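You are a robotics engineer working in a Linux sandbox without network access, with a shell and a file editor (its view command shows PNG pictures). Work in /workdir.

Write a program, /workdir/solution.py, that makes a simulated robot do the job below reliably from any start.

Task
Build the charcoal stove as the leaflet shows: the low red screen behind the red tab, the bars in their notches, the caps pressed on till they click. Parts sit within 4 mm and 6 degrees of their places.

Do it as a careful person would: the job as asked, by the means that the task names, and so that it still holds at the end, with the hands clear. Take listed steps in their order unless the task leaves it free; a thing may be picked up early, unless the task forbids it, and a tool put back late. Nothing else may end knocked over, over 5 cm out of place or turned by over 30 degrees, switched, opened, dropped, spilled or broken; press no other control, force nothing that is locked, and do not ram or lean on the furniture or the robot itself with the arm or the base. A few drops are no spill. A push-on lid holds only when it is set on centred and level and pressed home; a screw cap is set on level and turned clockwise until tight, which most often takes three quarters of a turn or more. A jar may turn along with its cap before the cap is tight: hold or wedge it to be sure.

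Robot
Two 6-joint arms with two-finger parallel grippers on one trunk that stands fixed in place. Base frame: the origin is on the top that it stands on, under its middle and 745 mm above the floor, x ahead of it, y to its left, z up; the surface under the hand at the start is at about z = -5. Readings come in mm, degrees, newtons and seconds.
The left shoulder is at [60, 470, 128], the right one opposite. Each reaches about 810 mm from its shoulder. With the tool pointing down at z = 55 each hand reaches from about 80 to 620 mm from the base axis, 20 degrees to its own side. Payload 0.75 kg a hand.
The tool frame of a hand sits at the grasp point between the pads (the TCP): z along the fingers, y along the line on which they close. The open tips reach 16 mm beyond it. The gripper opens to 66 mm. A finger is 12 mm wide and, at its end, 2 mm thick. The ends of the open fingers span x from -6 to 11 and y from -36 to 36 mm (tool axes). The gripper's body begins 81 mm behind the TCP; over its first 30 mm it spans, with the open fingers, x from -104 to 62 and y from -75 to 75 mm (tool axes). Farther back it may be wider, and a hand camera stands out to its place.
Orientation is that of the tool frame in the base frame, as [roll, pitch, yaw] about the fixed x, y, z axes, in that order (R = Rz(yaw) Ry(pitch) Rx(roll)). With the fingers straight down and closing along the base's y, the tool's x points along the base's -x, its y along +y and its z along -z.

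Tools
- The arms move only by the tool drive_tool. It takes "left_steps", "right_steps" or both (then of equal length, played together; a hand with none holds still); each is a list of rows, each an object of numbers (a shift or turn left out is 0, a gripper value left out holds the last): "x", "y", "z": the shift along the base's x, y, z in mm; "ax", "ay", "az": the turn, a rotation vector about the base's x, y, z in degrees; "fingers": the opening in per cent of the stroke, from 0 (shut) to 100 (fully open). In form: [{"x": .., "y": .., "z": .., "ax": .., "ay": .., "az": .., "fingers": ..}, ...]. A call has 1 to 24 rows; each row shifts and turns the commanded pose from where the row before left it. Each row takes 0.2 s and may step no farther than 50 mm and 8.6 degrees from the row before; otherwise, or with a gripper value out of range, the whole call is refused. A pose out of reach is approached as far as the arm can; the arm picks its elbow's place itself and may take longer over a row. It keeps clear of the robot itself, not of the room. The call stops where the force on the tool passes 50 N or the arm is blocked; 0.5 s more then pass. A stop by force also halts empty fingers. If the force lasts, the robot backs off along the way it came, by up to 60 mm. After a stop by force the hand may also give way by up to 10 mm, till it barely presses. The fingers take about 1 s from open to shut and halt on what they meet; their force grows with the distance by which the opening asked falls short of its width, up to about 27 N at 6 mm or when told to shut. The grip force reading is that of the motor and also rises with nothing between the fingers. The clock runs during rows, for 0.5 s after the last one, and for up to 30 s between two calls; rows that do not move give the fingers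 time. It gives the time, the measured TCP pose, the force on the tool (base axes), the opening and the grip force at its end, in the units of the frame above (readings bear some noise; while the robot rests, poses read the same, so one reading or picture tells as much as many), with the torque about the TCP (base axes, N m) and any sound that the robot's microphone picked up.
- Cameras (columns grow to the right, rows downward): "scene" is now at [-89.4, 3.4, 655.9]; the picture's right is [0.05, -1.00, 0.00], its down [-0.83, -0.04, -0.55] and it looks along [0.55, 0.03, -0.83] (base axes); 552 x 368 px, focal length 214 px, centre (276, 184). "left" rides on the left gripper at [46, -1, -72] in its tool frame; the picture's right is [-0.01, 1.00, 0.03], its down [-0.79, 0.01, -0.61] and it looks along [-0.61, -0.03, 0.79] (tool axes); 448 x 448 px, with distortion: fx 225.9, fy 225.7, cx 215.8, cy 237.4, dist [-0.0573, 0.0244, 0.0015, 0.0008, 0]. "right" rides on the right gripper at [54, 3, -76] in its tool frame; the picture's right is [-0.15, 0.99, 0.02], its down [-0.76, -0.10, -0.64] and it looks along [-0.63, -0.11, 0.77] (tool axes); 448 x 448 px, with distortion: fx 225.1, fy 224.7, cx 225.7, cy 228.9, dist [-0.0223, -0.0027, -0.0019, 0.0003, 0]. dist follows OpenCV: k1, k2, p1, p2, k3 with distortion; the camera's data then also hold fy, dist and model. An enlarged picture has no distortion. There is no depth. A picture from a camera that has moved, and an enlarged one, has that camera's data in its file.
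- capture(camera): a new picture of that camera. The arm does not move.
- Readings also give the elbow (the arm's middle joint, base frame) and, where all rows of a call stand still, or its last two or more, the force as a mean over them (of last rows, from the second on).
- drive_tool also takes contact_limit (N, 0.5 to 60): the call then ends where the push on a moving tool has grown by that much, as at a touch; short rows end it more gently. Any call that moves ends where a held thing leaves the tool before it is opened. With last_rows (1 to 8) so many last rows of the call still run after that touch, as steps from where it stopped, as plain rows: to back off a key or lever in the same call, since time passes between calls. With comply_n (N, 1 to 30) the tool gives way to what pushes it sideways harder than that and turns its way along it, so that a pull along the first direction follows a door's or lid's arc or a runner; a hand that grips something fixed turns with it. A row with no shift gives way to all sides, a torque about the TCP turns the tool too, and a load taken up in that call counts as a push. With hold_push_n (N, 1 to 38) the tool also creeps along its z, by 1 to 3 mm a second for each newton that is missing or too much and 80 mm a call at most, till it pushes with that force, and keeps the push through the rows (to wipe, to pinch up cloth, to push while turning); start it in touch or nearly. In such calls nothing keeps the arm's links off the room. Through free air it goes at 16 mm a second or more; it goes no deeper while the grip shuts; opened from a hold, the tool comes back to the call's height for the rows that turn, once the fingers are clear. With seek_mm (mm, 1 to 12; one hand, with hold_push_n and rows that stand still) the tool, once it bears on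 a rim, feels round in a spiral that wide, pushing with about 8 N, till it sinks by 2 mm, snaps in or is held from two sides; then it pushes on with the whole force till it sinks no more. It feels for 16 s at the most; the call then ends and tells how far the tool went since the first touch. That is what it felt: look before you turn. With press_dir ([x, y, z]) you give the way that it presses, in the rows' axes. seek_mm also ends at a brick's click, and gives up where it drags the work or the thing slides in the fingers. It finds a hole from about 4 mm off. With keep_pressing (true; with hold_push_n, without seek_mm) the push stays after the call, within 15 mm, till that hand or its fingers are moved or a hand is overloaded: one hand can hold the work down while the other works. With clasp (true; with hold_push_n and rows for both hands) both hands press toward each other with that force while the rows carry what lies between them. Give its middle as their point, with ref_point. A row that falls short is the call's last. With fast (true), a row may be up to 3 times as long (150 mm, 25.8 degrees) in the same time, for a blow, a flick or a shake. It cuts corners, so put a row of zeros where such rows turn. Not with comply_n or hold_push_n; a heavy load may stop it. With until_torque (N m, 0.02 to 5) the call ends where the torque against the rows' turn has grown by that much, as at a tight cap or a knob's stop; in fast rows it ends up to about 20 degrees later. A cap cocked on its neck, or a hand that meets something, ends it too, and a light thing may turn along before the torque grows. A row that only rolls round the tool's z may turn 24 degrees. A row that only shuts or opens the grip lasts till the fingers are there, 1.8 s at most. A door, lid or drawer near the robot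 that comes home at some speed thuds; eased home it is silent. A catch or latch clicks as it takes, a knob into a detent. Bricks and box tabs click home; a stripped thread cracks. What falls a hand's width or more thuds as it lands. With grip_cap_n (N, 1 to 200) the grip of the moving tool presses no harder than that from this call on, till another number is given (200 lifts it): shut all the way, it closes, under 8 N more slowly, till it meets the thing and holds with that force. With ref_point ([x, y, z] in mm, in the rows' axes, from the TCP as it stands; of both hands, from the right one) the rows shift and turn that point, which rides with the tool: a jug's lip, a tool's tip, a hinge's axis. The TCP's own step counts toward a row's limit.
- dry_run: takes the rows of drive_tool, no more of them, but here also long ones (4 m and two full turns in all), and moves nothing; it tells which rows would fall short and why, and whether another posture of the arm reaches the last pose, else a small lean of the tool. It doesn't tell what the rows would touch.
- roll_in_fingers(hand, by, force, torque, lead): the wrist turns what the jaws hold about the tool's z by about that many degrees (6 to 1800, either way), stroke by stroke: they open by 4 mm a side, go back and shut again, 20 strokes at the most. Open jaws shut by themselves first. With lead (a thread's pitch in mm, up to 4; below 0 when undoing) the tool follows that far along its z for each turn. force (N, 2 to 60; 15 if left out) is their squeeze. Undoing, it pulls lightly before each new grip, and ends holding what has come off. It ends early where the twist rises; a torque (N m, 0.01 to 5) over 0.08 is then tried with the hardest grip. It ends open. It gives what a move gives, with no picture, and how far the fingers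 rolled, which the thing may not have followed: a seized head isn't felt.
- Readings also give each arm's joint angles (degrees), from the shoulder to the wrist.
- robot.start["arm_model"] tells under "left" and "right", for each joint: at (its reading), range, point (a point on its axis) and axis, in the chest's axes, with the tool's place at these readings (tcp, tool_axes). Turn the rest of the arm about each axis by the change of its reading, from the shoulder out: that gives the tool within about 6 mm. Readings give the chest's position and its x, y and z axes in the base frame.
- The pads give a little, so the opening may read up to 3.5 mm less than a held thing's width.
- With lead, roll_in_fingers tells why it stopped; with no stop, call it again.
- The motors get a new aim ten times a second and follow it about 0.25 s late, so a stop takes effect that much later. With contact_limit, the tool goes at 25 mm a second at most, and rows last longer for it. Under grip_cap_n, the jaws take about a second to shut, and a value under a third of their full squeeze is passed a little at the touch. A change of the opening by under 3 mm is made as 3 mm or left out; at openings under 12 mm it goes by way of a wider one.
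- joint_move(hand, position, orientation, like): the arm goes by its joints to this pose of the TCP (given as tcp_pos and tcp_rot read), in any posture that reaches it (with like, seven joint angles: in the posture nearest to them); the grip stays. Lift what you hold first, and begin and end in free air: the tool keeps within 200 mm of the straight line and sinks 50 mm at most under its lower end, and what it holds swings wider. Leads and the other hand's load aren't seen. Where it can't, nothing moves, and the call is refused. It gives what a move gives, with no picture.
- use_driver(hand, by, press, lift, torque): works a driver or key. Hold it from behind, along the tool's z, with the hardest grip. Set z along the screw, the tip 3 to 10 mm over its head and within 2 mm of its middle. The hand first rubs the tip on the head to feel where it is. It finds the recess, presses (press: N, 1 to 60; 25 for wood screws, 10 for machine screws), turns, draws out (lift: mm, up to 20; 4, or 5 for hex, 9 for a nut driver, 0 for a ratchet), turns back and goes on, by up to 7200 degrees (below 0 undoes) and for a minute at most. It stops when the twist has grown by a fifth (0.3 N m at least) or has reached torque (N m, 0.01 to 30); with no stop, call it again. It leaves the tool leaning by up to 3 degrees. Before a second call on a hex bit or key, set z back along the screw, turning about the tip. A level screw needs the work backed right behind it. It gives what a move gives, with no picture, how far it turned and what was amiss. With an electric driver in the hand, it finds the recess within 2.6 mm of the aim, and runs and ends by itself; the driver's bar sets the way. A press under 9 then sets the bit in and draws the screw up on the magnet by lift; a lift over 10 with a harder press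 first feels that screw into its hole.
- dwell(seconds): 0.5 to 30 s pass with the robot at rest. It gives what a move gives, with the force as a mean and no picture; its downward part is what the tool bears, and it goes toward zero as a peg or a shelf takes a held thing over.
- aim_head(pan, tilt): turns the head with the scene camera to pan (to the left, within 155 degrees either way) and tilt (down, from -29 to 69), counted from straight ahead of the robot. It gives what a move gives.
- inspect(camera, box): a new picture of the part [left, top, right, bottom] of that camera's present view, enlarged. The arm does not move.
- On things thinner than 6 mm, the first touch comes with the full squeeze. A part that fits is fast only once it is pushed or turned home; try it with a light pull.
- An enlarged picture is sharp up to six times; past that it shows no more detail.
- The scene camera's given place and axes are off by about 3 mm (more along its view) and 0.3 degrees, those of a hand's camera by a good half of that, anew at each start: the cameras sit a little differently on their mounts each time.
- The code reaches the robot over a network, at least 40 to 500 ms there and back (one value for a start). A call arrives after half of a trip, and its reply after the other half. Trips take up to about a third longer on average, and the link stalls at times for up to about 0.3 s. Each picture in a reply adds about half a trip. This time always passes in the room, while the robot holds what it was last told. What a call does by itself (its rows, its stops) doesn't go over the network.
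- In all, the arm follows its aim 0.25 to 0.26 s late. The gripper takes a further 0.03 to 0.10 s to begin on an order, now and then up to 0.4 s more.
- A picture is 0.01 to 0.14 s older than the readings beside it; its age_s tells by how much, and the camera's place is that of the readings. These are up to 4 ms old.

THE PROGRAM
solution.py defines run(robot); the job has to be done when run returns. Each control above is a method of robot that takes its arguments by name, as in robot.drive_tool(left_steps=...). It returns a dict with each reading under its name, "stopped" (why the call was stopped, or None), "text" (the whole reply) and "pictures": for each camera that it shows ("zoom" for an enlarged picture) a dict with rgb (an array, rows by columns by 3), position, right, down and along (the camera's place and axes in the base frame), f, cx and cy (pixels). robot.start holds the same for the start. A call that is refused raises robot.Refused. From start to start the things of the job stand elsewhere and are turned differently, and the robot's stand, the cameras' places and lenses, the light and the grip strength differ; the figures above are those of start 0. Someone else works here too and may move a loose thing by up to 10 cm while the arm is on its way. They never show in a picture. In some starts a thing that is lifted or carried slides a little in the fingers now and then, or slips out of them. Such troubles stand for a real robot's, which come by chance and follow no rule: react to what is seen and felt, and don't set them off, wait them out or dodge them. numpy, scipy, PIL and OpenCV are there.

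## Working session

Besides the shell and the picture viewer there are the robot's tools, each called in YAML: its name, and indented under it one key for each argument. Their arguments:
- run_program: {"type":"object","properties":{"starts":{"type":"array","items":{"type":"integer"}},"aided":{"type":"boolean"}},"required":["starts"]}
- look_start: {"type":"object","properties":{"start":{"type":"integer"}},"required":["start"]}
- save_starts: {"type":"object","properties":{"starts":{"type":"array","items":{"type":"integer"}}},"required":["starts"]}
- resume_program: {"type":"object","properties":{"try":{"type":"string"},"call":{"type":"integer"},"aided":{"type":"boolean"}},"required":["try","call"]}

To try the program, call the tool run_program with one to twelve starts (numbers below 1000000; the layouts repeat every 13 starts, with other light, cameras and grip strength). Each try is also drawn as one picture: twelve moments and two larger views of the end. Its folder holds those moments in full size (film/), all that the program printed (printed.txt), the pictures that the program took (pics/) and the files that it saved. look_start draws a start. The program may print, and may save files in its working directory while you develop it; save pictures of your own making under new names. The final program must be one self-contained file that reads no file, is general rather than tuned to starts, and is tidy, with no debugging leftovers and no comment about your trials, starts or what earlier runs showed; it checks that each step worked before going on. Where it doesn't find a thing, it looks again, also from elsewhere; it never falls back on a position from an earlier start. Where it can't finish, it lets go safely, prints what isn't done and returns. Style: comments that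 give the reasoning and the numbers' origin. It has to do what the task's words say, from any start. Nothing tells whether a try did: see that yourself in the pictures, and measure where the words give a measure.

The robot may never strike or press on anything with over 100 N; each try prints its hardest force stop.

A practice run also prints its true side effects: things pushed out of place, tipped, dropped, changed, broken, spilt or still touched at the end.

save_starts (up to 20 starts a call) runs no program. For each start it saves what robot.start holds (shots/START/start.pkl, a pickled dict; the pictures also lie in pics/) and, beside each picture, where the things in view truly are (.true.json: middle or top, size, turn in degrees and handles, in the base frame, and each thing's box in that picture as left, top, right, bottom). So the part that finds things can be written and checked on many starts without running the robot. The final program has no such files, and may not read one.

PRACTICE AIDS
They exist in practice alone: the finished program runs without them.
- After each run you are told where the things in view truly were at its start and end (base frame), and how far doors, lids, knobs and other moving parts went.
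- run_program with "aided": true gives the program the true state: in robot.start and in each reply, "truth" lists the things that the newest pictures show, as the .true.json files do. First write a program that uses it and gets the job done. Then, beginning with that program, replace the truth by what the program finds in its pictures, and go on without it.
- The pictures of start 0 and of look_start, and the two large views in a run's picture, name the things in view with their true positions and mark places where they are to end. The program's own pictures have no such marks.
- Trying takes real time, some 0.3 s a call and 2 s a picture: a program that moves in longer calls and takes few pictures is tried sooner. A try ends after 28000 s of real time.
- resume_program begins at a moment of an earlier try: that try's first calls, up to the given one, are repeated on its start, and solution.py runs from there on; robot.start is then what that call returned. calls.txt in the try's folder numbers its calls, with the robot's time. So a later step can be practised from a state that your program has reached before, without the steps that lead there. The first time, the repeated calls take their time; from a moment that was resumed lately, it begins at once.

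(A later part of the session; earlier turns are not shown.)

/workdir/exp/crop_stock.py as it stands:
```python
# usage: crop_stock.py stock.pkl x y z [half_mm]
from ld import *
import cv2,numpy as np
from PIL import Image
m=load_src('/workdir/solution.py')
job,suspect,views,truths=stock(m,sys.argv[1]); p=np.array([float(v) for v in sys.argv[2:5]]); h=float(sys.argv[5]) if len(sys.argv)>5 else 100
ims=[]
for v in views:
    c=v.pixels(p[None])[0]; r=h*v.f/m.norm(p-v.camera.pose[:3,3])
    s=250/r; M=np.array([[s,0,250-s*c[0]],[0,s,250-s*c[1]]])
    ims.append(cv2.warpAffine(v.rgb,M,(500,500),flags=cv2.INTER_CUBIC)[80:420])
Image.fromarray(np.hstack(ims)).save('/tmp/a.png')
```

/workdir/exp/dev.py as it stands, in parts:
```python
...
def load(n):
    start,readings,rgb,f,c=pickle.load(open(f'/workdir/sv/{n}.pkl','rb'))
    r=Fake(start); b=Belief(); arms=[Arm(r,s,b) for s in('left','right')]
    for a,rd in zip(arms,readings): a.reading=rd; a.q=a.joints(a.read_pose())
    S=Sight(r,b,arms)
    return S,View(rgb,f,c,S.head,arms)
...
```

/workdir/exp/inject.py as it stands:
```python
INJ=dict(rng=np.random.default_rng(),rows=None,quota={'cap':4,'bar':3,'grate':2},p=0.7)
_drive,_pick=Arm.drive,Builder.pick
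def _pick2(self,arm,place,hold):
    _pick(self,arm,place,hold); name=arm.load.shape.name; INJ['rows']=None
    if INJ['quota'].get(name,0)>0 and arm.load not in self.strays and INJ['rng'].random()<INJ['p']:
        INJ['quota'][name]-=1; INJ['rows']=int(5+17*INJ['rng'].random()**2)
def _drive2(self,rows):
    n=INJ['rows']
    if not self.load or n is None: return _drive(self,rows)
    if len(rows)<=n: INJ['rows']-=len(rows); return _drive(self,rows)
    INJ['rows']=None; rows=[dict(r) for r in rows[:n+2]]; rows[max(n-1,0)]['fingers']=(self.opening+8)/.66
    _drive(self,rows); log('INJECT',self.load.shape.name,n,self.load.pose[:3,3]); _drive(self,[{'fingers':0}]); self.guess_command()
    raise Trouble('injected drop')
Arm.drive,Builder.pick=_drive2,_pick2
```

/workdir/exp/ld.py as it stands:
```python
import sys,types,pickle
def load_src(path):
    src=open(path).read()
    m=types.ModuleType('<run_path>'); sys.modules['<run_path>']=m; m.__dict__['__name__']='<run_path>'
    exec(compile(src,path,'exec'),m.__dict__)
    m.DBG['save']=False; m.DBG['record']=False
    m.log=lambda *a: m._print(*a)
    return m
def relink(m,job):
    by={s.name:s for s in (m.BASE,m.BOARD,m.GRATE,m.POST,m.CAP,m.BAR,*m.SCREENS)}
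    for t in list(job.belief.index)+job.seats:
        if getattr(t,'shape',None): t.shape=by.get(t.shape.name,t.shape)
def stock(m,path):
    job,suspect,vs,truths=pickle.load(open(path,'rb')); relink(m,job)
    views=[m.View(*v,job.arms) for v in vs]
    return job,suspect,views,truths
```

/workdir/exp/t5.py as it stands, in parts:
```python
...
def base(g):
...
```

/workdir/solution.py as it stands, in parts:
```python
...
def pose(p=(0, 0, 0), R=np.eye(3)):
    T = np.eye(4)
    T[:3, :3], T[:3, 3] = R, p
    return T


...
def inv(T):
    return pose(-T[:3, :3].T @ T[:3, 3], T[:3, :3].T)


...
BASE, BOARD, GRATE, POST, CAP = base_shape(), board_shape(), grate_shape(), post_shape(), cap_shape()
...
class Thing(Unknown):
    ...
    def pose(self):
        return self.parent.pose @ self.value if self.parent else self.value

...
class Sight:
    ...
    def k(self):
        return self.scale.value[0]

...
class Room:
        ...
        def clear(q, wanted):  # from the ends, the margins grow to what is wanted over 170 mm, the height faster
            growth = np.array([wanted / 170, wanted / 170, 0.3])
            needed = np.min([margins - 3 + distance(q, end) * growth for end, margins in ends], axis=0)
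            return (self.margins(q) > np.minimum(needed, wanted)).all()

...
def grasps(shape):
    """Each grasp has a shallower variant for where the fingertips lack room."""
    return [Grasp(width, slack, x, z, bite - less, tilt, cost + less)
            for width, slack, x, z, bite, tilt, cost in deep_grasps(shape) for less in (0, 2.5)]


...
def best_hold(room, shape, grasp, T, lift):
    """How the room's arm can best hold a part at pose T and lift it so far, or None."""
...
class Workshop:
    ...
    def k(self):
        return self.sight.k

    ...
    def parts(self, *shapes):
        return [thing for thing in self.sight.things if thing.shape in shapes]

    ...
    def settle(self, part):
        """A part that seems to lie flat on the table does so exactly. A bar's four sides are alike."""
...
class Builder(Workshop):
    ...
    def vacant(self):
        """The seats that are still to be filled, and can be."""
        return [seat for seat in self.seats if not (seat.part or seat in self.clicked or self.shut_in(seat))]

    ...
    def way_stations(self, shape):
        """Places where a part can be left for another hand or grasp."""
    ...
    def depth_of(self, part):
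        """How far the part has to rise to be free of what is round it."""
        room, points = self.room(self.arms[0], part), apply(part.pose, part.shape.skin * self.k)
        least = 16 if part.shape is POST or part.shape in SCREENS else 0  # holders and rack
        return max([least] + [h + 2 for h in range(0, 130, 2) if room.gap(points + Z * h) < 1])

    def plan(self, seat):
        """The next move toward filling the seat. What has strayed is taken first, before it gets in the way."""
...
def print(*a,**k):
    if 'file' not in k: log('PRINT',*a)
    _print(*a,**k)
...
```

```bash
cd /workdir/exp; cat > why.py <<'EOF'
from ld import *
import time,glob,os
m=load_src('/workdir/solution.py'); globals().update({k:v for k,v in m.__dict__.items() if not k.startswith('__')}); print=m._print
for a in sys.argv[1:]:
    run,n=a.split(':')
    job,*_=pickle.load(open(f'/workdir/runs/{run}/stock{n}.pkl','rb')); relink(m,job); job.mishaps.clear()
    seat=job.vacant()[0]; t=time.time()
    for p in job.parts(seat.shape):
        if all(s.part is not p for s in job.seats):
            job.settle(p); B=inv(job.base.pose)@p.pose
            print(a,p.shape.name,'in base',B[:3,3],B[:3,0],B[:3,2],'depth',job.depth_of(p),p in job.strays)
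    try: job.plan(seat)
    except Trouble as e: print(e)
    print(round(time.time()-t),'s')
EOF
OMP_NUM_THREADS=1 python3 why.py 026_start43:960 026_start44:240 026_start45:1022; python3 crop_stock.py ../runs/026_start45/stock1022.pkl 296 25 10 100; cp /tmp/a.png /tmp/b.png; grep "hunted cap\|INJECT cap\|plan.*cap" ../runs/026_start43/log.txt | cut -c1-100
```

```text
026_start43:960 cap in base [  50.6 -153.3   -2.9] [-0.1 -1.  -0. ] [ 0.  0. -1.] depth 0 True
026_start43:960 cap in base [  96.5 -149.1   -0.1] [-0.2  0.4  0.9] [-0.3  0.8 -0.5] depth 2 True
no cap is within reach
66 s
026_start44:240 grate in base [-9.6 59.   1.6] [-1.  0. -0.] [-0.  0.  1.] depth 22 True
no grate is within reach
1 s
026_start45:1022 cap in base [ -59.  -143.8    0.2] [0.3 0.5 0.8] [-0.   0.9 -0.5] depth 2 True
no cap is within reach
62 s
[669] plan back left cap -> back left cap left [386. 7. 8.] 2 [0 0 8] -12 1.46
[678] INJECT cap 10 [482.2 217.5 201.9]
[707] hunted cap [415. 85.2 13.7] [0. -0. -1.] est-true [30. 79.2 -28.3] yaw -35.0 tilt 180.0/1
[707] plan back left cap -> back left cap left [351. -44. 8.] 2 [0 0 8] -22 1.8
[716] INJECT cap 9 [462.2 134.4 187.7]
[745] hunted cap [461. 88.8 16.5] [-0.3 0.9 -0.5] est-true [73.9 89.6 -21.2] yaw -6.3 tilt 117.0/1
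[745] plan back left cap -> way station right [360. -119. 8.] 2 [0 0 8] 0 0.09
[754] INJECT cap 10 [264.9 -75.3 163.]
[783] hunted cap [298.1 -89. 9.2] [-0. -0. 1.] est-true [-62.9 29. -1.8] yaw 3.9 tilt 0.6/0
[783] plan back left cap -> back left cap left [298. -89. 9.] 2 [0 0 8] -30 2.62
[821] plan back right cap -> way station right [365. -166. 9.] 2 [0 0 8] -12 0.41
[834] INJECT cap 14 [228.3 -17.5 190.7]
[863] hunted cap [267.3 -42.7 9.4] [-0. 0. 1.] est-true [-84.8 0.3 -1.6] yaw -32.7 tilt 0.6/0
[863] plan back right cap -> back right cap left [267. -43. 9.] 2 [0 0 8] -22 1.31
```

```bash
cd /workdir
cd exp; cat > why2.py <<'EOF'
from ld import *
import time,glob,os
m=load_src('/workdir/solution.py'); globals().update({k:v for k,v in m.__dict__.items() if not k.startswith('__')}); print=m._print
for a in sys.argv[1:]:
    run,n=a.split(':')
    job,*_=pickle.load(open(f'/workdir/runs/{run}/stock{n}.pkl','rb')); relink(m,job); job.mishaps.clear()
    seat=job.vacant()[0]
    for p in job.parts(seat.shape):
        if all(s.part is not p for s in job.seats):
            for arm in job.arms:
                room=job.room(arm,p)
                print(a,p.pose[:3,3],arm.side,sorted({(int(g.tilt),int(g.point[0])) for g in grasps(p.shape) if best_hold(room,p.shape,g,p.pose,22)}))
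    if p.shape is CAP:
      for st in job.way_stations(CAP)[0::3]:
        print(st.pose[:3,3],st.pose[:3,2],[sorted({int(g.tilt) for g in grasps(CAP)[::4] if best_hold(job.room(arm),CAP,g,st.pose,20)}) for arm in job.arms[:1]])
EOF
OMP_NUM_THREADS=1 python3 why2.py 026_start43:960; OMP_NUM_THREADS=1 python3 why2.py 026_start45:1022 | head -2
```

```text
026_start43:960 [415.   85.2  13.9] left []
026_start43:960 [415.   85.2  13.9] right []
026_start43:960 [461.   88.8  16.7] left []
026_start43:960 [461.   88.8  16.7] right []
[120.   0.  -2.] [0. 0. 1.] [[-30, -22, -12, 0, 12, 22, 30]]
[120.    0.   11.8] [1. 0. 0.] [[-105, -90, -75, -60, 60, 75]]
[120.    0.   11.8] [-0.7  0.7  0. ] [[-120, -105, -90, -75, 75, 90, 105, 120]]
[120.    0.   11.8] [-0. -1.  0.] [[-120, -105, -90, -75, 75, 105, 120]]
[120.    0.   13.9] [ 0.  0. -1.] [[-180, -165, -150, 150, 165]]
[120.    0.   13.9] [-0.  0. -1.] [[-180, -165, -150, 150, 165]]
[120.    0.   13.9] [ 0. -0. -1.] [[-180, -165, -150, 150, 165]]
026_start45:1022 [295.9  20.3  11.6] left []
026_start45:1022 [295.9  20.3  11.6] right [(150, 0)]
```

```bash
cd /workdir && wc -l src/*.py exp/dbg.py exp/inject.py && cat mk.sh
```

```text
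   133 src/a_geom.py
   178 src/b_shapes.py
    84 src/c_belief.py
   290 src/d_arm.py
   309 src/e_vision.py
   211 src/f_find.py
   235 src/g_motion.py
   259 src/h_shop.py
   270 src/i_build.py
    89 exp/dbg.py
    14 exp/inject.py
  2072 total
#!/bin/bash
cd /workdir; cat src/[a-i]*.py exp/dbg.py "$@" > solution.py
```

```bash
cd /workdir && cat src/a_geom.py src/b_shapes.py src/c_belief.py
```

```text
import collections
import contextlib
import functools
import itertools
import re

import cv2
import numpy as np
from scipy import ndimage
from scipy.spatial import ConvexHull
from scipy.spatial.transform import Rotation

# ----------------------------------------------------------------------------
# Poses: 4 x 4 matrices, lengths in mm, angles in degrees
# ----------------------------------------------------------------------------
X, Y, Z = np.eye(3)
DEG = np.pi / 180


def unit(v):
    v = np.asarray(v, float)
    return v / np.maximum(np.linalg.norm(v, axis=-1, keepdims=True), 1e-9)


def norm(v):
    return float(np.linalg.norm(v))


def turn(rotvec):
    return cv2.Rodrigues(np.asarray(rotvec, float) * DEG)[0]


def rotvec(R):
    return Rotation.from_matrix(R[:3, :3]).as_rotvec() / DEG


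def pose(p=(0, 0, 0), R=np.eye(3)):
    T = np.eye(4)
    T[:3, :3], T[:3, 3] = R, p
    return T


def flat_pose(x, y, z, yaw=0.0):
    return pose((x, y, z), turn(Z * yaw))


def inv(T):
    return pose(-T[:3, :3].T @ T[:3, 3], T[:3, :3].T)


def apply(T, points):
    return np.asarray(points, float) @ T[:3, :3].T + T[:3, 3]


def shifted(T, d):
    return pose(T[:3, 3] + d, T[:3, :3])


def nudged(T, d):
    """T moved by d = (shift, turn), both in T's own axes."""
    return T @ pose(d[:3], turn(d[3:6]))


def offset(A, B):
    """The d for which nudged(A, d) is B."""
    D = inv(A) @ B
    return np.r_[D[:3, 3], rotvec(D)]


def between(A, B, t):
    """The pose at share t of the straight way from A to B."""
    return nudged(A, offset(A, B) * t)


def yaw_of(T):
    return np.arctan2(T[1, 0], T[0, 0]) / DEG


def angle(a, b):
    return float(np.arccos(np.clip(unit(a) @ unit(b), -1, 1)) / DEG)


def wrap(a, period=360.0):
    return (a + period / 2) % period - period / 2


def twists(T):
    """Rows: what each component of d in nudged(T, d) does, as (v, w) with dp = v + w x p."""
    axes = T[:3, :3].T
    return np.block([[axes, 0 * axes], [np.cross(T[:3, 3], axes) * DEG, axes * DEG]])


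def box(xs, ys, zs):
    return np.sort(np.array([xs, ys, zs], float).T, axis=0)


def corners(b):
    return np.array(list(itertools.product(*b.T)))


def skin(solid, spacing):
    """Points over the surface of a solid with eight corners."""
    c = solid.reshape(2, 2, 2, 3)
    counts = [int(np.linalg.norm(np.diff(c, axis=i), axis=-1).max() / spacing) + 2 for i in range(3)]
    grid = np.array(list(itertools.product(*[np.linspace(0, 1, n) for n in counts])))
    grid = grid[((grid == 0) | (grid == 1)).any(1)]
    w = np.stack([1 - grid, grid], -1)
    return np.einsum("ni,nj,nk,ijkd->nd", w[:, 0], w[:, 1], w[:, 2], c)


def box_distance(boxes, points):
    """Distance of each point from the nearest box, below zero inside one."""
    d = np.maximum(boxes[:, 0] - points[:, None], points[:, None] - boxes[:, 1])
    return (np.linalg.norm(np.maximum(d, 0), axis=2) + np.minimum(d.max(2), 0)).min(1)


def blocked(boxes, points, eye, grow):
    """Which points are hidden from the eye by the boxes, these grown by so much."""
    ray = eye - points
    ray = np.where(abs(ray) < 1e-6, 1e-6, ray)[:, None]
    a = (boxes[:, 0] - grow - points[:, None]) / ray
    b = (boxes[:, 1] + grow - points[:, None]) / ray
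    enter, leave = np.minimum(a, b).max(2), np.maximum(a, b).min(2)
    return ((leave > enter) & (leave > 0) & (enter < 1)).any(1)


def behind(faces, points, eye, grow):
    """Which points are hidden from the eye by the convex solid with these face planes, grown by so much."""
    a, b = (p @ faces[:, :3].T + faces[:, 3] - grow for p in (points, eye))
    t = a / np.where(a == b, 1, a - b)
    return (np.where(a > 0, t, 0).max(1) < np.where(b > 0, t, 1).min(1)) & ~((a > 0) & (b > 0)).any(1)


# ----------------------------------------------------------------------------
# The kit. Its measures were taken from enlarged pictures; the kit's size
# varies, so all of them are multiplied by one scale that is found at run time.
# ----------------------------------------------------------------------------
PITCH = 100.0  # from the base's middle to a socket, along either side
PLATE_TOP = 18.0  # the base's plate above the table
SOCKET_TOP, TRAY_TOP, TRAY_MIDDLE = 22.0, 12.0, 41.75
POST_TOP, PIN_TOP = 120.0, 128.0
SCREEN_HALF, TALL, LOW = 95.2, 95.0, 50.0
NOTCHES, NOTCH_DEPTH = (50.0, 0.0, -50.0), 10.0
BOARD_TOP, RAIL_TOP, RACK_FLOOR = 10.0, 18.0, 12.0  # where the loose parts rest
HOLDERS = (93.0, 31.0, -31.0, -93.0)  # the posts' places across their board
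EDGE_STEP = 1.5  # spacing of the points that stand for an edge


def edge(a, b, n1, n2, faint):
    """Points along an edge.

    A row holds the point, the edge's direction, the normals of its two faces,
    and a flag for faint edges, which show only where they bound the silhouette.
    """
    n = max(1, round(norm(b - a) / EDGE_STEP))
    along = (np.arange(n)[:, None] + 0.5) / n
    return np.c_[a + along * (b - a), np.tile(np.r_[unit(b - a), n1, n2, faint], (n, 1))]


def prism(outline, low, high, axes=(0, 1, 2), faint=False):
    """Edge points of an anticlockwise outline drawn out from low to high."""
    u, v, w = np.eye(3)[list(axes)]
    ring, rows = [a * u + b * v for a, b in outline], []
    sides = list(zip(ring, ring[1:] + ring[:1]))
    normals = [unit((b - a) @ v * u - (b - a) @ u * v) for a, b in sides]
    for i, (a, b) in enumerate(sides):
        rows += [edge(a + low * w, b + low * w, normals[i], -w, faint), edge(a + high * w, b + high * w, normals[i], w, faint),
                 edge(a + low * w, a + high * w, normals[i], normals[i - 1], faint)]
    return np.vstack(rows)


def lathe(profile, sharp=0):
    """Edge points of a profile of (radius, height) turned round z, from below. Its first bends are sharp, the rest smooth."""
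    points = np.array([(radius, 0, height) for radius, height in profile], float)
    normals, rows = unit(np.cross(Y, np.diff(points, axis=0))), []
    for step in range(32):
        before, here, after, beyond = (turn(Z * 360 / 32 * (step + s)) for s in (-0.5, 0, 0.5, 1))
        rows += [edge(here @ a, here @ b, before @ n, after @ n, True) for a, b, n in zip(points, points[1:], normals)]
        rows += [edge(here @ p, beyond @ p, after @ normals[i], after @ normals[i + 1], i >= sharp) for i, p in enumerate(points[1:-1])]
    return np.vstack(rows)


def box_edges(b, faint=False):
    (x0, y0, z0), (x1, y1, z1) = b
    return prism([(x0, y0), (x1, y0), (x1, y1), (x0, y1)], z0, z1, faint=faint)


def frame(x, y, inner_x, inner_y, wall, height):
    """Four walls round an opening with these half widths."""
    ox, oy = inner_x + wall, inner_y + wall
    return ([box((x + s * inner_x, x + s * ox), (y - oy, y + oy), (0, height)) for s in (-1, 1)]
            + [box((x - ox, x + ox), (y + s * inner_y, y + s * oy), (0, height)) for s in (-1, 1)])


def spots(xs, ys, zs):
    return np.array(list(itertools.product(xs, ys, zs)), float)


class Shape:
    """A part's model. The origin is the middle of its underside, x runs along it.

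    Its paint tells, by colour, some spots that show that colour from above.
    Its heft is its weight as a share of a hand's, as the arms' sag shows it.
    """

    def __init__(self, name, boxes, paint, edges=None, bulk=None, symmetry=2, heft=0.25, topples=()):
        self.name, self.boxes, self.paint, self.symmetry, self.heft = name, np.array(boxes), paint, symmetry, heft
        self.rests = [turn(rotation) for rotation in (0 * X, *topples)]  # the ways in which it can lie
        e = np.vstack(edges or [box_edges(b) for b in boxes])
        for a, b in ((1, -1), (-1, 1)):  # where two boxes lie flush there is no edge
            e = e[box_distance(self.boxes, e[:, :3] + 0.05 * (a * e[:, 6:9] + b * e[:, 9:12])) > 0]
        # Shuffled, so that any leading share of the points covers the whole shape.
        e = np.random.default_rng(0).permutation(e)
        self.points, self.tangents = e[:, :3], e[:, 3:6]
        self.normals, self.outline_only = (e[:, 6:9], e[:, 9:12]), e[:, 12] > 0
        self.bounds = np.array([self.points.min(0), self.points.max(0)])
        self.bulk = np.array(bulk or [self.bounds])  # what a hand must keep clear of
        self.skin = np.vstack([skin(corners(b), 12) for b in self.bulk])

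    def surface(self):
        return np.random.default_rng(0).permutation(np.vstack([skin(corners(b), 2.5) for b in self.boxes]))

    def exposed(self):
        """The edge points that often show, and that the shape itself seldom hides."""
        votes = np.zeros(len(self.points))
        for eye in 600 * unit(np.random.default_rng(0).normal(size=(40, 3))):
            i = self.facing(eye)
            votes[i] += np.where(blocked(self.boxes, self.points[i], eye, -0.05), -3, 1)
        return np.flatnonzero(votes > 7)

    def facing(self, eye, among=None):
        """Which edge points face an eye at this place."""
        front1, front2 = ((n[:among] * (eye - self.points[:among])).sum(1) > 0 for n in self.normals)
        return np.flatnonzero(np.where(self.outline_only[:among], front1 ^ front2, front1 | front2))


def base_shape():
    """The base's origin is on top of its plate; the red tab is on its -x side."""
    plate = box((-122, 122), (-122, 122), (-3, 0))
    boxes = [box((-134, -122), (-30, 30), (-3, 2))]
    bulk = [box((-134, 122), (-122, 122), (-PLATE_TOP, 0)), box((-82, 82), (-84, 84), (0, TRAY_TOP))]
    for y in (-1, 1):
        boxes += frame(0, y * TRAY_MIDDLE, 78.75, 38.75, 3, TRAY_TOP)
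        for x in (-1, 1):
            walls = frame(x * PITCH, y * PITCH, 10.35, 10.35, 2.95, SOCKET_TOP)
            boxes += walls
            bulk.append(np.array([walls[0][0], walls[1][1]]))
    paint = {"red": spots([-128], [0, -20, 20], [2]), "plain": spots([-100, 0, 100], [-60, 60], [0])}
    return Shape("base", boxes + [plate], paint, [box_edges(b) for b in boxes] + [box_edges(plate, True)], bulk, 1)


def board_shape():
    """The board on which posts, caps and bars wait; its origin is under the middle of the row of posts."""
    boxes = [box((-265, 31), (-130, 130), (0, BOARD_TOP))]
    boxes += [box((-253, -125), (y - 6, y + 6), (BOARD_TOP, RAIL_TOP)) for y in (-70, 70)]
    holders = [b + BOARD_TOP * Z for y in HOLDERS for b in frame(0, y, 11.3, 11.3, 4.7, 14)]
    bulk = boxes + [box((-16, 16), (y - 16, y + 16), (0, BOARD_TOP + 14)) for y in HOLDERS]
    paint = {"brown": spots([-40, -100, -250], [0, -115, -60, 60, 115], [BOARD_TOP])}
    return Shape("board", boxes + holders, paint, bulk=bulk, symmetry=1)


def grate_shape():
    handle = box((-27, 27), (-6, 6), (18, 38))
    rails = [box((-77.5, 77.5), (s * 31.5, s * 37.5), (12, 18)) for s in (-1, 1)]
    rungs = [box((x - 3, x + 3), (-31.5, 31.5), (12, 18)) for x in np.linspace(-74.5, 74.5, 10)]
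    paint = {"dark": spots([0, -72, -41, 41, 72], [0, -32, 32], [18])}
    return Shape("grate", [handle] + rails + rungs, paint, bulk=[handle, box((-77.5, 77.5), (-37.5, 37.5), (0, 18))], heft=0.45)


def post_shape():
    ribs = [box((x * 1.85, x * 10), (y * 1.85, y * 10), (0, POST_TOP)) for x in (-1, 1) for y in (-1, 1)]
    core = [box((-4, 4), (-4, 4), (0, POST_TOP)), box((-2.8, 2.8), (-2.8, 2.8), (POST_TOP, PIN_TOP))]
    pin = lathe([(4, POST_TOP), (4, PIN_TOP - 1.5)])  # of the polished pin only the sides show
    bulk = [box((-10, 10), (-10, 10), (0, POST_TOP)), box((-4, 4), (-4, 4), (0, PIN_TOP))]
    return Shape("post", ribs + core, {"any": spots([0], [0], [60, 10, 110])}, [box_edges(b) for b in ribs] + [pin], bulk, 4, topples=[90 * Y])


def screen_shape(name, colour, height, notches=()):
    h, floor = SCREEN_HALF, height - NOTCH_DEPTH
    outline = [(-h, height), (-h, 4), (4 - h, 0), (h - 4, 0), (h, 4), (h, height)]
    for x in notches:
        outline += [(x + 9.3, height), (x + 6.8, height - 2.5), (x + 6.8, floor),
                    (x - 6.8, floor), (x - 6.8, height - 2.5), (x - 9.3, height)]
    ends = [h] + [x + d for x in notches for d in (9.3, -9.3)] + [-h]
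    boxes = [box((4 - h, h - 4), (-1, 1), (0, floor)), box((-h, h), (-1, 1), (4, floor))]
    boxes += [box(ends[i:i + 2], (-1, 1), (4, height)) for i in range(0, len(ends), 2)]
    paint = {colour: spots([25, -87, -70, -25, 70, 87], [0], [height - 7, height - 16])}
    return Shape(name, boxes, paint, [prism(outline, -1, 1, axes=(0, 2, 1))], heft=height / 330, topples=[90 * X])


def cap_shape():
    boxes = [box((-a, a), (-b, b), (0.1, 13)) for a, b in ((12, 4.9), (9.1, 9.1), (4.9, 12))]
    bulk = [box((-a, a), (-b, b), (0, 15)) for a, b in ((13, 6), (10.5, 10.5), (6, 13))]
    paint = {"gold": spots([0, -6, 6], [0, -6, 6], [14])}
    edges = lathe([(4, 0), (4.3, 0), (13, 0), (13, 13), (9.7, 14.5), (6.5, 15.4), (3, 15.9)], sharp=3)  # hole, rims, dome
    return Shape("cap", boxes + [box((-5, 5), (-5, 5), (13, 15))], paint, [edges], bulk, 360, heft=0, topples=[90 * Y, 180 * Y])


BASE, BOARD, GRATE, POST, CAP = base_shape(), board_shape(), grate_shape(), post_shape(), cap_shape()
TALL_SCREEN = screen_shape("tall screen", "green", TALL)
NOTCHED_SCREEN = screen_shape("notched screen", "blue", TALL, NOTCHES)
LOW_SCREEN = screen_shape("low screen", "red", LOW)
SCREENS = (TALL_SCREEN, NOTCHED_SCREEN, LOW_SCREEN)
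BAR = Shape("bar", [box((-115, 115), (-6, 6), (0, 12))], {"light": spots([0, -108, -72, -36, 36, 72, 108], [0], [12])})
# The leaflet is about A3, at a scale of its own; its bulk includes the prop behind it.
LEAFLETS = [Shape("leaflet", [s * box((0, 0.5), (-210, 210), (0, 297))], {"light": s * spots([0], [0, -195, 195], [20, 280])},
                  bulk=[s * box((-8, 90), (-218, 218), (0, 305))], symmetry=1) for s in np.arange(0.85, 1.18, 0.04)]


# ----------------------------------------------------------------------------
# What is not known exactly: one Kalman filter holds the cameras' and joints'
# errors, the kit's scale and the pose of every part
# ----------------------------------------------------------------------------
class Unknown:
    """A vector or a pose under estimation."""

    def __init__(self, value):
        self.value = np.array(value, float)
        self.size = 6 if self.value.ndim == 2 else len(self.value)

    def move(self, d):
        self.value = nudged(self.value, d) if self.value.ndim == 2 else self.value + d


class Thing(Unknown):
    """A part. Its value is its pose in its parent: the base, a hand, or None for the room."""

    def __init__(self, shape, T, parent=None):
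        super().__init__(T)
        self.shape, self.parent = shape, parent

    @property
    def pose(self):
        return self.parent.pose @ self.value if self.parent else self.value

    def levers(self):
        """How the pose follows each unknown that it hangs on."""
        return {**(self.parent.levers() if self.parent else {}), self: twists(self.pose)}


class Belief:
    def __init__(self):
        self.index, self.cov = {}, np.zeros((0, 0))

    def reset(self, item, sd, about=None):
        """Forget what was learnt of the item; it is now known to within sd."""
        if item not in self.index:
            self.index[item] = len(self.cov) + np.arange(item.size)
            self.cov = np.pad(self.cov, (0, item.size))
        self.fade(item, 0.0)
        self.loosen(item, sd, about)
        return item

    def fade(self, item, share):
        i = self.index[item]
        self.cov[i] *= share
        self.cov[:, i] *= share

    def loosen(self, item, sd, about=None):
        """Add doubt. For a pose, about is the frame on it whose shifts and turns sd means."""
        root = np.diag(np.broadcast_to(sd, item.size).astype(float))
        if about is not None:
            root = root @ twists(about) / [1, 1, 1, DEG, DEG, DEG]
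        self.cov[np.ix_(self.index[item], self.index[item])] += root.T @ root

    def unsettle(self, part):
        """Allow for a small shift, which is hardest to notice along the part's length."""
        size = part.shape.bounds[1] - part.shape.bounds[0]
        self.loosen(part, np.r_[2 + size / 35, 2, 2, 2], about=pose(part.shape.bounds.mean(0)))

    def spread(self, item):
        return np.sqrt(np.diag(self.cov)[self.index[item]])

    def modes(self, items):
        """Columns: changes of the whole state, of unit likelihood, that span the doubt in items."""
        i = np.concatenate([self.index[item] for item in items])
        size, axes = np.linalg.eigh(self.cov[np.ix_(i, i)])
        keep = size > 1e-10
        return self.cov[:, i] @ axes[:, keep] / np.sqrt(size[keep])

    def move(self, d):
        for item, i in self.index.items():
            item.move(d[i])

    def save(self):
        return self.cov.copy(), dict(self.index), [item.value for item in self.index]

    def restore(self, saved):
        self.cov, self.index = saved[0].copy(), dict(saved[1])
        for item, value in zip(self.index, saved[2]):
            item.value = value
```

```bash
cd /workdir && cat src/d_arm.py
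```

```text
# ----------------------------------------------------------------------------
# The arms
# ----------------------------------------------------------------------------
DOWN = np.diag([-1.0, 1.0, -1.0])  # fingers straight down, closing along the base's y
STROKE = 66.0
TIP = 16.0  # the fingertips beyond the TCP
PAUSE = {"x": 0}  # a row in which the arm catches up


class Trouble(Exception):
    """A step did not work out."""


def wedge(a, b):
    """Corners of the solid between two cross sections (z, x from, x to, y from, y to)."""
    return np.array([[x, y, z] for z, *r in (a, b) for x in r[:2] for y in r[2:]], float)


# The hand in the tool frame, from the robot's data sheet and its pictures.
FINGER = [wedge((TIP, -6, 6, 0, 2), (-46, -24, 24, 1.5, 26)), wedge((-46, -25, 25, 1.5, 29), (-81, -20, 20, 3, 30))]
PALM = [wedge((z0, x0, x1, -y, y), (z1, x0, x1, -y, y)) for x0, x1, y, z0, z1 in (
    (-36, 36, 75, -104, -81),  # the fingers' rail
    (-104, -55, 25, -140, -85),  # the bracket opposite the camera
    (-60, 25, 25, -150, -100),  # the motor
    (-25, 25, 32, -215, -150),  # the wrist
    (38, 70, 14, -95, -62))]  # the camera
FINGER_SKIN = np.vstack([skin(FINGER[0], 9), skin(FINGER[1], 15)])
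PALM_SKIN = np.vstack([skin(solid, 17) for solid in PALM])


def both_fingers(points, opening):
    return [(points + Y * opening / 2) * [1, side, 1] for side in (-1, 1)]


def camera_pose(picture):
    u, _, v = np.linalg.svd(np.array([picture["right"], picture["down"], picture["along"]], float).T)
    return pose(picture["position"], u @ v)


class Lag:
    """How far each joint rests short of its command, learnt as the arm moves.

    It is the sum of a sag under weight, a constant, and friction against the
    way the joint last moved, of which a part grows with the weight.
    """

    SCATTER = np.array([0.1, 0.15, 0.23, 0.16, 0.22, 0.2])  # degrees, from call to call

    def __init__(self):
        # Per joint: sag per metre of lever, constant, friction per metre, plain friction; measured, in degrees.
        self.terms = np.array([[0, 0, 0, 0.12], [2.5, 0, 1.5, 0.08], [1.4, 0, 0.2, 0.28],
                               [2.8, 0, 0, 0.1], [1.8, 0, 0, 0.13], [0, 0, 0, 0.13]])
        self.cov = np.zeros((6, 4, 4))
        self.loosen([0.35, 0.2, 0.25, 0.04])

    def loosen(self, sd):
        self.cov = self.cov + np.diag(np.square(sd))

    @staticmethod
    def factors(levers, heading):
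        return np.c_[levers, np.ones(6), heading * abs(levers), heading * np.ones(6)]

    def expect(self, levers, heading):
        return (self.factors(levers, heading) * self.terms).sum(1)

    def learn(self, levers, heading, lag, which):
        f = self.factors(levers, heading)
        cf = np.einsum("jab,jb->ja", self.cov, f)
        sd = np.sqrt((f * cf).sum(1) + self.SCATTER ** 2)
        gain = cf * (which / sd ** 2)[:, None]
        self.terms = self.terms + gain * (lag - self.expect(levers, heading)).clip(-2 * sd, 2 * sd)[:, None]
        self.cov = self.cov - gain[:, :, None] * cf[:, None]


class Arm:
    """An arm whose true joint angles are its readings plus offsets found by sight."""

    # What the offsets leave unexplained, in mm and degrees; it changes over about 150 mm of travel.
    SLOP, SLOP_RANGE = np.array([0.3, 0.3, 0.3, 0.07, 0.07, 0.07]), 150.0
    GIVE = np.array([0.3, 0.16, 0.14, 0.5, 0.6, 0.0])  # degrees per N m, measured by pressing on the table

    def __init__(self, robot, side, belief):
        self.robot, self.side, self.belief = robot, side, belief
        model = robot.start["arm_model"][side]
        _, shoulder, _, elbow, _, wrist, _ = np.array(model["point"])
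        self.sign = np.sign(model["axis"][0][2])
        self.shoulder = shoulder + robot.start["chest position"]
        self.lengths = norm(elbow - shoulder), norm(wrist - elbow), norm(model["tcp"] - wrist)
        self.crook = angle(elbow - shoulder, Z) * np.sign((elbow - shoulder)[:2] @ (wrist - shoulder)[:2]) - model["at"][1]
        self.range = np.delete(np.array(model["range"]), 2, axis=0)  # the third entry is no joint
        self.range[4, 0] = 8  # the wrist stays bent one way, clear of its singular pose
        self.reading = robot.start
        self.q = self.read_joints()
        self.load, self.touching, self.clicked = None, False, False
        self.lag = Lag()
        self.guess_command()
        self.offsets = belief.reset(Unknown(np.zeros(6)), [0.7, 0.8, 1.0, 2.2, 2.2, 2.5])
        self.stand = belief.reset(Unknown(pose(self.shoulder)), [3, 3, 3, 0.45, 0.45, 0.1])
        self.slop = belief.reset(Unknown(pose()), self.SLOP)
        lens = robot.start["pictures"][side]
        mount = inv(self.read_pose()) @ camera_pose(lens)
        self.camera = belief.reset(Thing(None, mount, self), [1.5, 1.5, 2.0, 0.25, 0.25, 0.25])
        # A resting hand waits high up at its side, out of the head's sight lines, and watches the table's middle.
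        dip = 14 + np.arctan(lens["cy"] / lens["f"]) / DEG  # the picture's top passes over a screen held above the stove
        hand = np.sign(self.shoulder[1])
        lookout = pose((260, 410 * hand, 450), turn(Z * -78 * hand) @ turn(Y * (90 + dip)) @ turn(Z * -90))
        self.parked = self.joints(lookout @ inv(mount))

    def guess_command(self):
        """Rows count from the robot's commanded pose, which it never tells: it is about one sag above the tool."""
        self.aim, self.heading = self.q, np.zeros(6)  # the readings last aimed at, and from which side
        self.command, self.free_moves = self.command_for(self.aim, self.heading), 0

    def read_pose(self):
        rpy = self.reading[self.side + "_tcp_rot"]
        return pose(self.reading[self.side + "_tcp_pos"], Rotation.from_euler("xyz", rpy, degrees=True).as_matrix())

    def read_joints(self):
        """The pose is read more finely than the angles, but tells them badly while the elbow is nearly straight."""
        angles, q = np.delete(self.reading[self.side + "_joint angles"], 2), self.joints(self.read_pose())
        return q if q is not None and abs(q - angles).max() < 0.8 else angles

    @property
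    def opening(self):
        return self.reading[self.side + "_grip_width"]

    @property
    def pose(self):
        """The best guess of where the tool truly is."""
        return self.pose_at(self.q)

    @property
    def footing(self):
        """From where the arm is said to stand to where it stands."""
        return self.stand.value @ pose(-self.shoulder)

    def pose_at(self, q):
        return self.footing @ self.chain(q + self.offsets.value)[0] @ self.slop.value

    def levers(self, q=None):
        q = self.q if q is None else q
        _, points, axes = self.chain(q + self.offsets.value)
        return {self.offsets: np.c_[np.cross(apply(self.footing, points), axes), axes] * DEG,
                self.stand: twists(self.stand.value), self.slop: twists(self.pose_at(q))}

    def chain(self, q):
        """The tool's pose, and a point on each joint's axis with that axis."""
        upper, fore, hand = self.lengths
        swing = turn(Z * self.sign * q[0])
        elbow = self.shoulder + upper * (swing @ turn(Y * (q[1] + self.crook)))[:, 2]
        forearm = swing @ turn(Y * (q[1] + q[2])) @ turn(Z * self.sign * q[3])
        wrist = elbow + fore * forearm[:, 2]
        R = forearm @ turn(Y * q[4]) @ turn(Z * self.sign * q[5])
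        axes = [Z * self.sign, swing[:, 1], swing[:, 1], forearm[:, 2] * self.sign, forearm[:, 1], R[:, 2] * self.sign]
        return pose(wrist + hand * R[:, 2], R), np.array([self.shoulder] * 2 + [elbow] + [wrist] * 3), np.array(axes)

    def joints(self, T):
        """The elbow-up joint angles for a tool pose, None beyond the arm's length."""
        upper, fore, hand = self.lengths
        wrist = T[:3, 3] - hand * T[:3, 2] - self.shoulder
        d = norm(wrist)
        if not 60 < d < upper + fore - 0.5:
            return None
        swing = np.arctan2(wrist[1], wrist[0]) / DEG
        lean = np.arctan2(norm(wrist[:2]), wrist[2])
        lift = (lean - np.arccos((upper ** 2 + d * d - fore ** 2) / (2 * upper * d))) / DEG - self.crook
        slope = (lean + np.arccos((fore ** 2 + d * d - upper ** 2) / (2 * fore * d))) / DEG
        W = (turn(Z * swing) @ turn(Y * slope)).T @ T[:3, :3]
        roll, bend, spin = np.arctan2([W[1, 2], norm(W[:2, 2]), W[2, 1]], [W[0, 2], W[2, 2], -W[2, 0]]) / DEG
        return np.array([self.sign * swing, lift, slope - lift, self.sign * roll, bend, self.sign * spin])

    def solve(self, T, spare=1.0):
        """The readings at which the tool truly has this pose, None without so many degrees to spare."""
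        q = self.joints(inv(self.footing) @ T @ inv(self.slop.value))
        if q is None or q[2] < self.crook + 8 + 3 * spare:  # a nearly straight elbow moves in jerks
            return None
        q = q - self.offsets.value
        return q if ((q > self.range[:, 0] + spare) & (q < self.range[:, 1] - spare)).all() else None

    def solids(self):
        """Corners of convex solids that cover hand and arm, in the room."""
        shoulder, _, elbow, wrist, *_ = apply(self.footing, self.chain(self.q + self.offsets.value)[1])
        hand = [s for solid in FINGER for s in both_fingers(solid, self.opening)] + PALM
        cube = corners(box((-1, 1), (-1, 1), (-1, 1)))
        links = [(elbow, wrist, 28), (shoulder, elbow, 45), (shoulder - 100 * Z, shoulder, 50)]
        return [apply(self.pose, s) for s in hand] + [np.vstack([a + r * cube, b + r * cube]) for a, b, r in links]

    def drive(self, rows):
        """Send rows, 24 to a call. Any stop is trouble."""
        before = self.q
        for i in range(0, len(rows), 24):
            self.reading = self.robot.drive_tool(**{self.side + "_steps": rows[i:i + 24]})
            self.clicked |= bool(re.search("heard:.*(snap|click)", self.reading["text"]))
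            if self.reading["stopped"]:
                break
        self.q = self.read_joints()
        d = offset(self.chain(before)[0], self.read_pose())
        kept = np.exp(-(norm(d[:3]) + 3 * norm(d[3:])) / self.SLOP_RANGE)
        self.slop.value = between(pose(), self.slop.value, kept)
        self.belief.fade(self.slop, kept)
        self.belief.loosen(self.slop, self.SLOP * np.sqrt(1.1 - kept ** 2))
        if self.reading["stopped"]:
            self.guess_command()
            raise Trouble(self.reading["stopped"])

    def outreach(self, q):
        """How far out from the shoulder the hand's weight is."""
        T, points, _ = self.chain(q)
        return norm(((2 * points[3] + T[:3, 3]) / 3 - self.shoulder)[:2])

    def weight_levers(self, q):
        """The lever, in metres, with which the hand's weight bears on each joint; a load adds its share."""
        T, points, axes = self.chain(q)
        weight = np.array([(2 * points[3] + T[:3, 3]) / 3] * 3 + [T[:3, 3]] * 3)
        heft = self.load.shape.heft if self.load else 0
        return (np.cross(weight - points + heft * (T[:3, 3] - points), Z) * axes).sum(1) / 1000

    def command_for(self, q, heading):
        return self.chain(q + self.lag.expect(self.weight_levers(q), heading))[0]

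    def rows_to(self, T):
        d = np.r_[T[:3, 3] - self.command[:3, 3], rotvec(T[:3, :3] @ self.command[:3, :3].T)]
        n = int(max(norm(d[:3]) / 48, norm(d[3:]) / 8.4)) + 1  # a row's limits
        self.command = T
        return [dict(zip(("x", "y", "z", "ax", "ay", "az"), (d / n).tolist())) for _ in range(n)]

    def line(self, A, B, step):
        """Readings along the straight way from pose A to B, a row's step apart; None if out of reach."""
        d = offset(A, B)
        n = int(max(norm(d[:3]), 5 * norm(d[3:])) / step) + 1
        path = [self.solve(nudged(A, d * (i + 1) / n)) for i in range(n)]
        return None if any(q is None for q in path) else path

    def follow(self, path, touching=False):
        """Go through these readings. Touching, the arm may stay behind them and presses instead."""
        T0 = self.pose  #DBG
        start, rows = self.q, []
        for goal in path:
            # A joint that need not move is commanded to the middle of its friction, where scatter does not stir it.
            moves = abs(goal - self.aim) > [0.02, 0.03, 0.05, 0.05, 0.05, 0.08]
            self.aim, self.heading = np.where(moves, goal, self.aim), np.where(moves, np.sign(goal - self.aim), self.heading)
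            rows += self.rows_to(self.command_for(self.aim, self.heading))
        self.drive(rows + [PAUSE])
        levers = self.weight_levers(self.q)
        self.lag.loosen([0, 0.2 * np.sqrt(min(1, 0.03 + norm(self.q - start) / 60)), 0, 0])
        self.free_moves += not touching
        if not touching and self.free_moves <= 3:  # the first moves in free air correct the guessed command
            self.command = between(self.command, self.command_for(self.q, self.heading), 1 / self.free_moves)
        elif not touching and not self.touching:
            short = self.aim - self.q
            self.lag.learn(levers, self.heading, self.lag.expect(levers, self.heading) + short, self.heading != 0)
        debug_move(self, T0, path, touching)  #DBG
        self.touching = touching
        if not touching:
            self.aim, self.heading = self.q, np.zeros(6)

    def straight(self, *poses, step=12.0, touching=False):
        """Go through these poses in straight lines."""
        path, last = [], self.pose_at(self.aim)
        for T in poses:
            piece = self.line(last, T, step)
            if piece is None:
                raise Trouble(f"the {self.side} hand cannot reach that far")
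            path, last = path + piece, T
        self.follow(path, touching)

    def miss(self, T):
        """How far the tool is from T, in mm; a degree counts as 2 mm."""
        d = offset(self.pose, T)
        return max(norm(d[:3]), 2 * norm(d[3:]))

    def approach(self, T, run_up, within, tries=4):
        """Come to T. Friction makes small corrections erratic, so after a miss the tool takes a new run-up."""
        self.straight(T, step=7)
        for _ in range(tries - 1):
            if self.miss(T) > within:
                self.straight(shifted(T, run_up), T, step=7)

    def press(self, newtons):
        """Bear straight down on what the last move touched: each joint is bent by its share of the force."""
        T, points, axes = self.chain(self.aim)
        torques = (np.cross(points - T[:3, 3], Z * newtons) * axes).sum(1) / 1000
        start, goal = self.command, self.command_for(self.aim + self.GIVE * torques, self.heading)
        self.drive([row for t in np.linspace(0.25, 1, 4) for row in self.rows_to(between(start, goal, t))] + [PAUSE])
        debug_move(self, self.pose, [self.aim], f"P{newtons}")  #DBG

    def fingers(self, opening):
        self.drive([{"fingers": float(np.clip(100 * opening / STROKE, 0, 100))}, PAUSE])
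```

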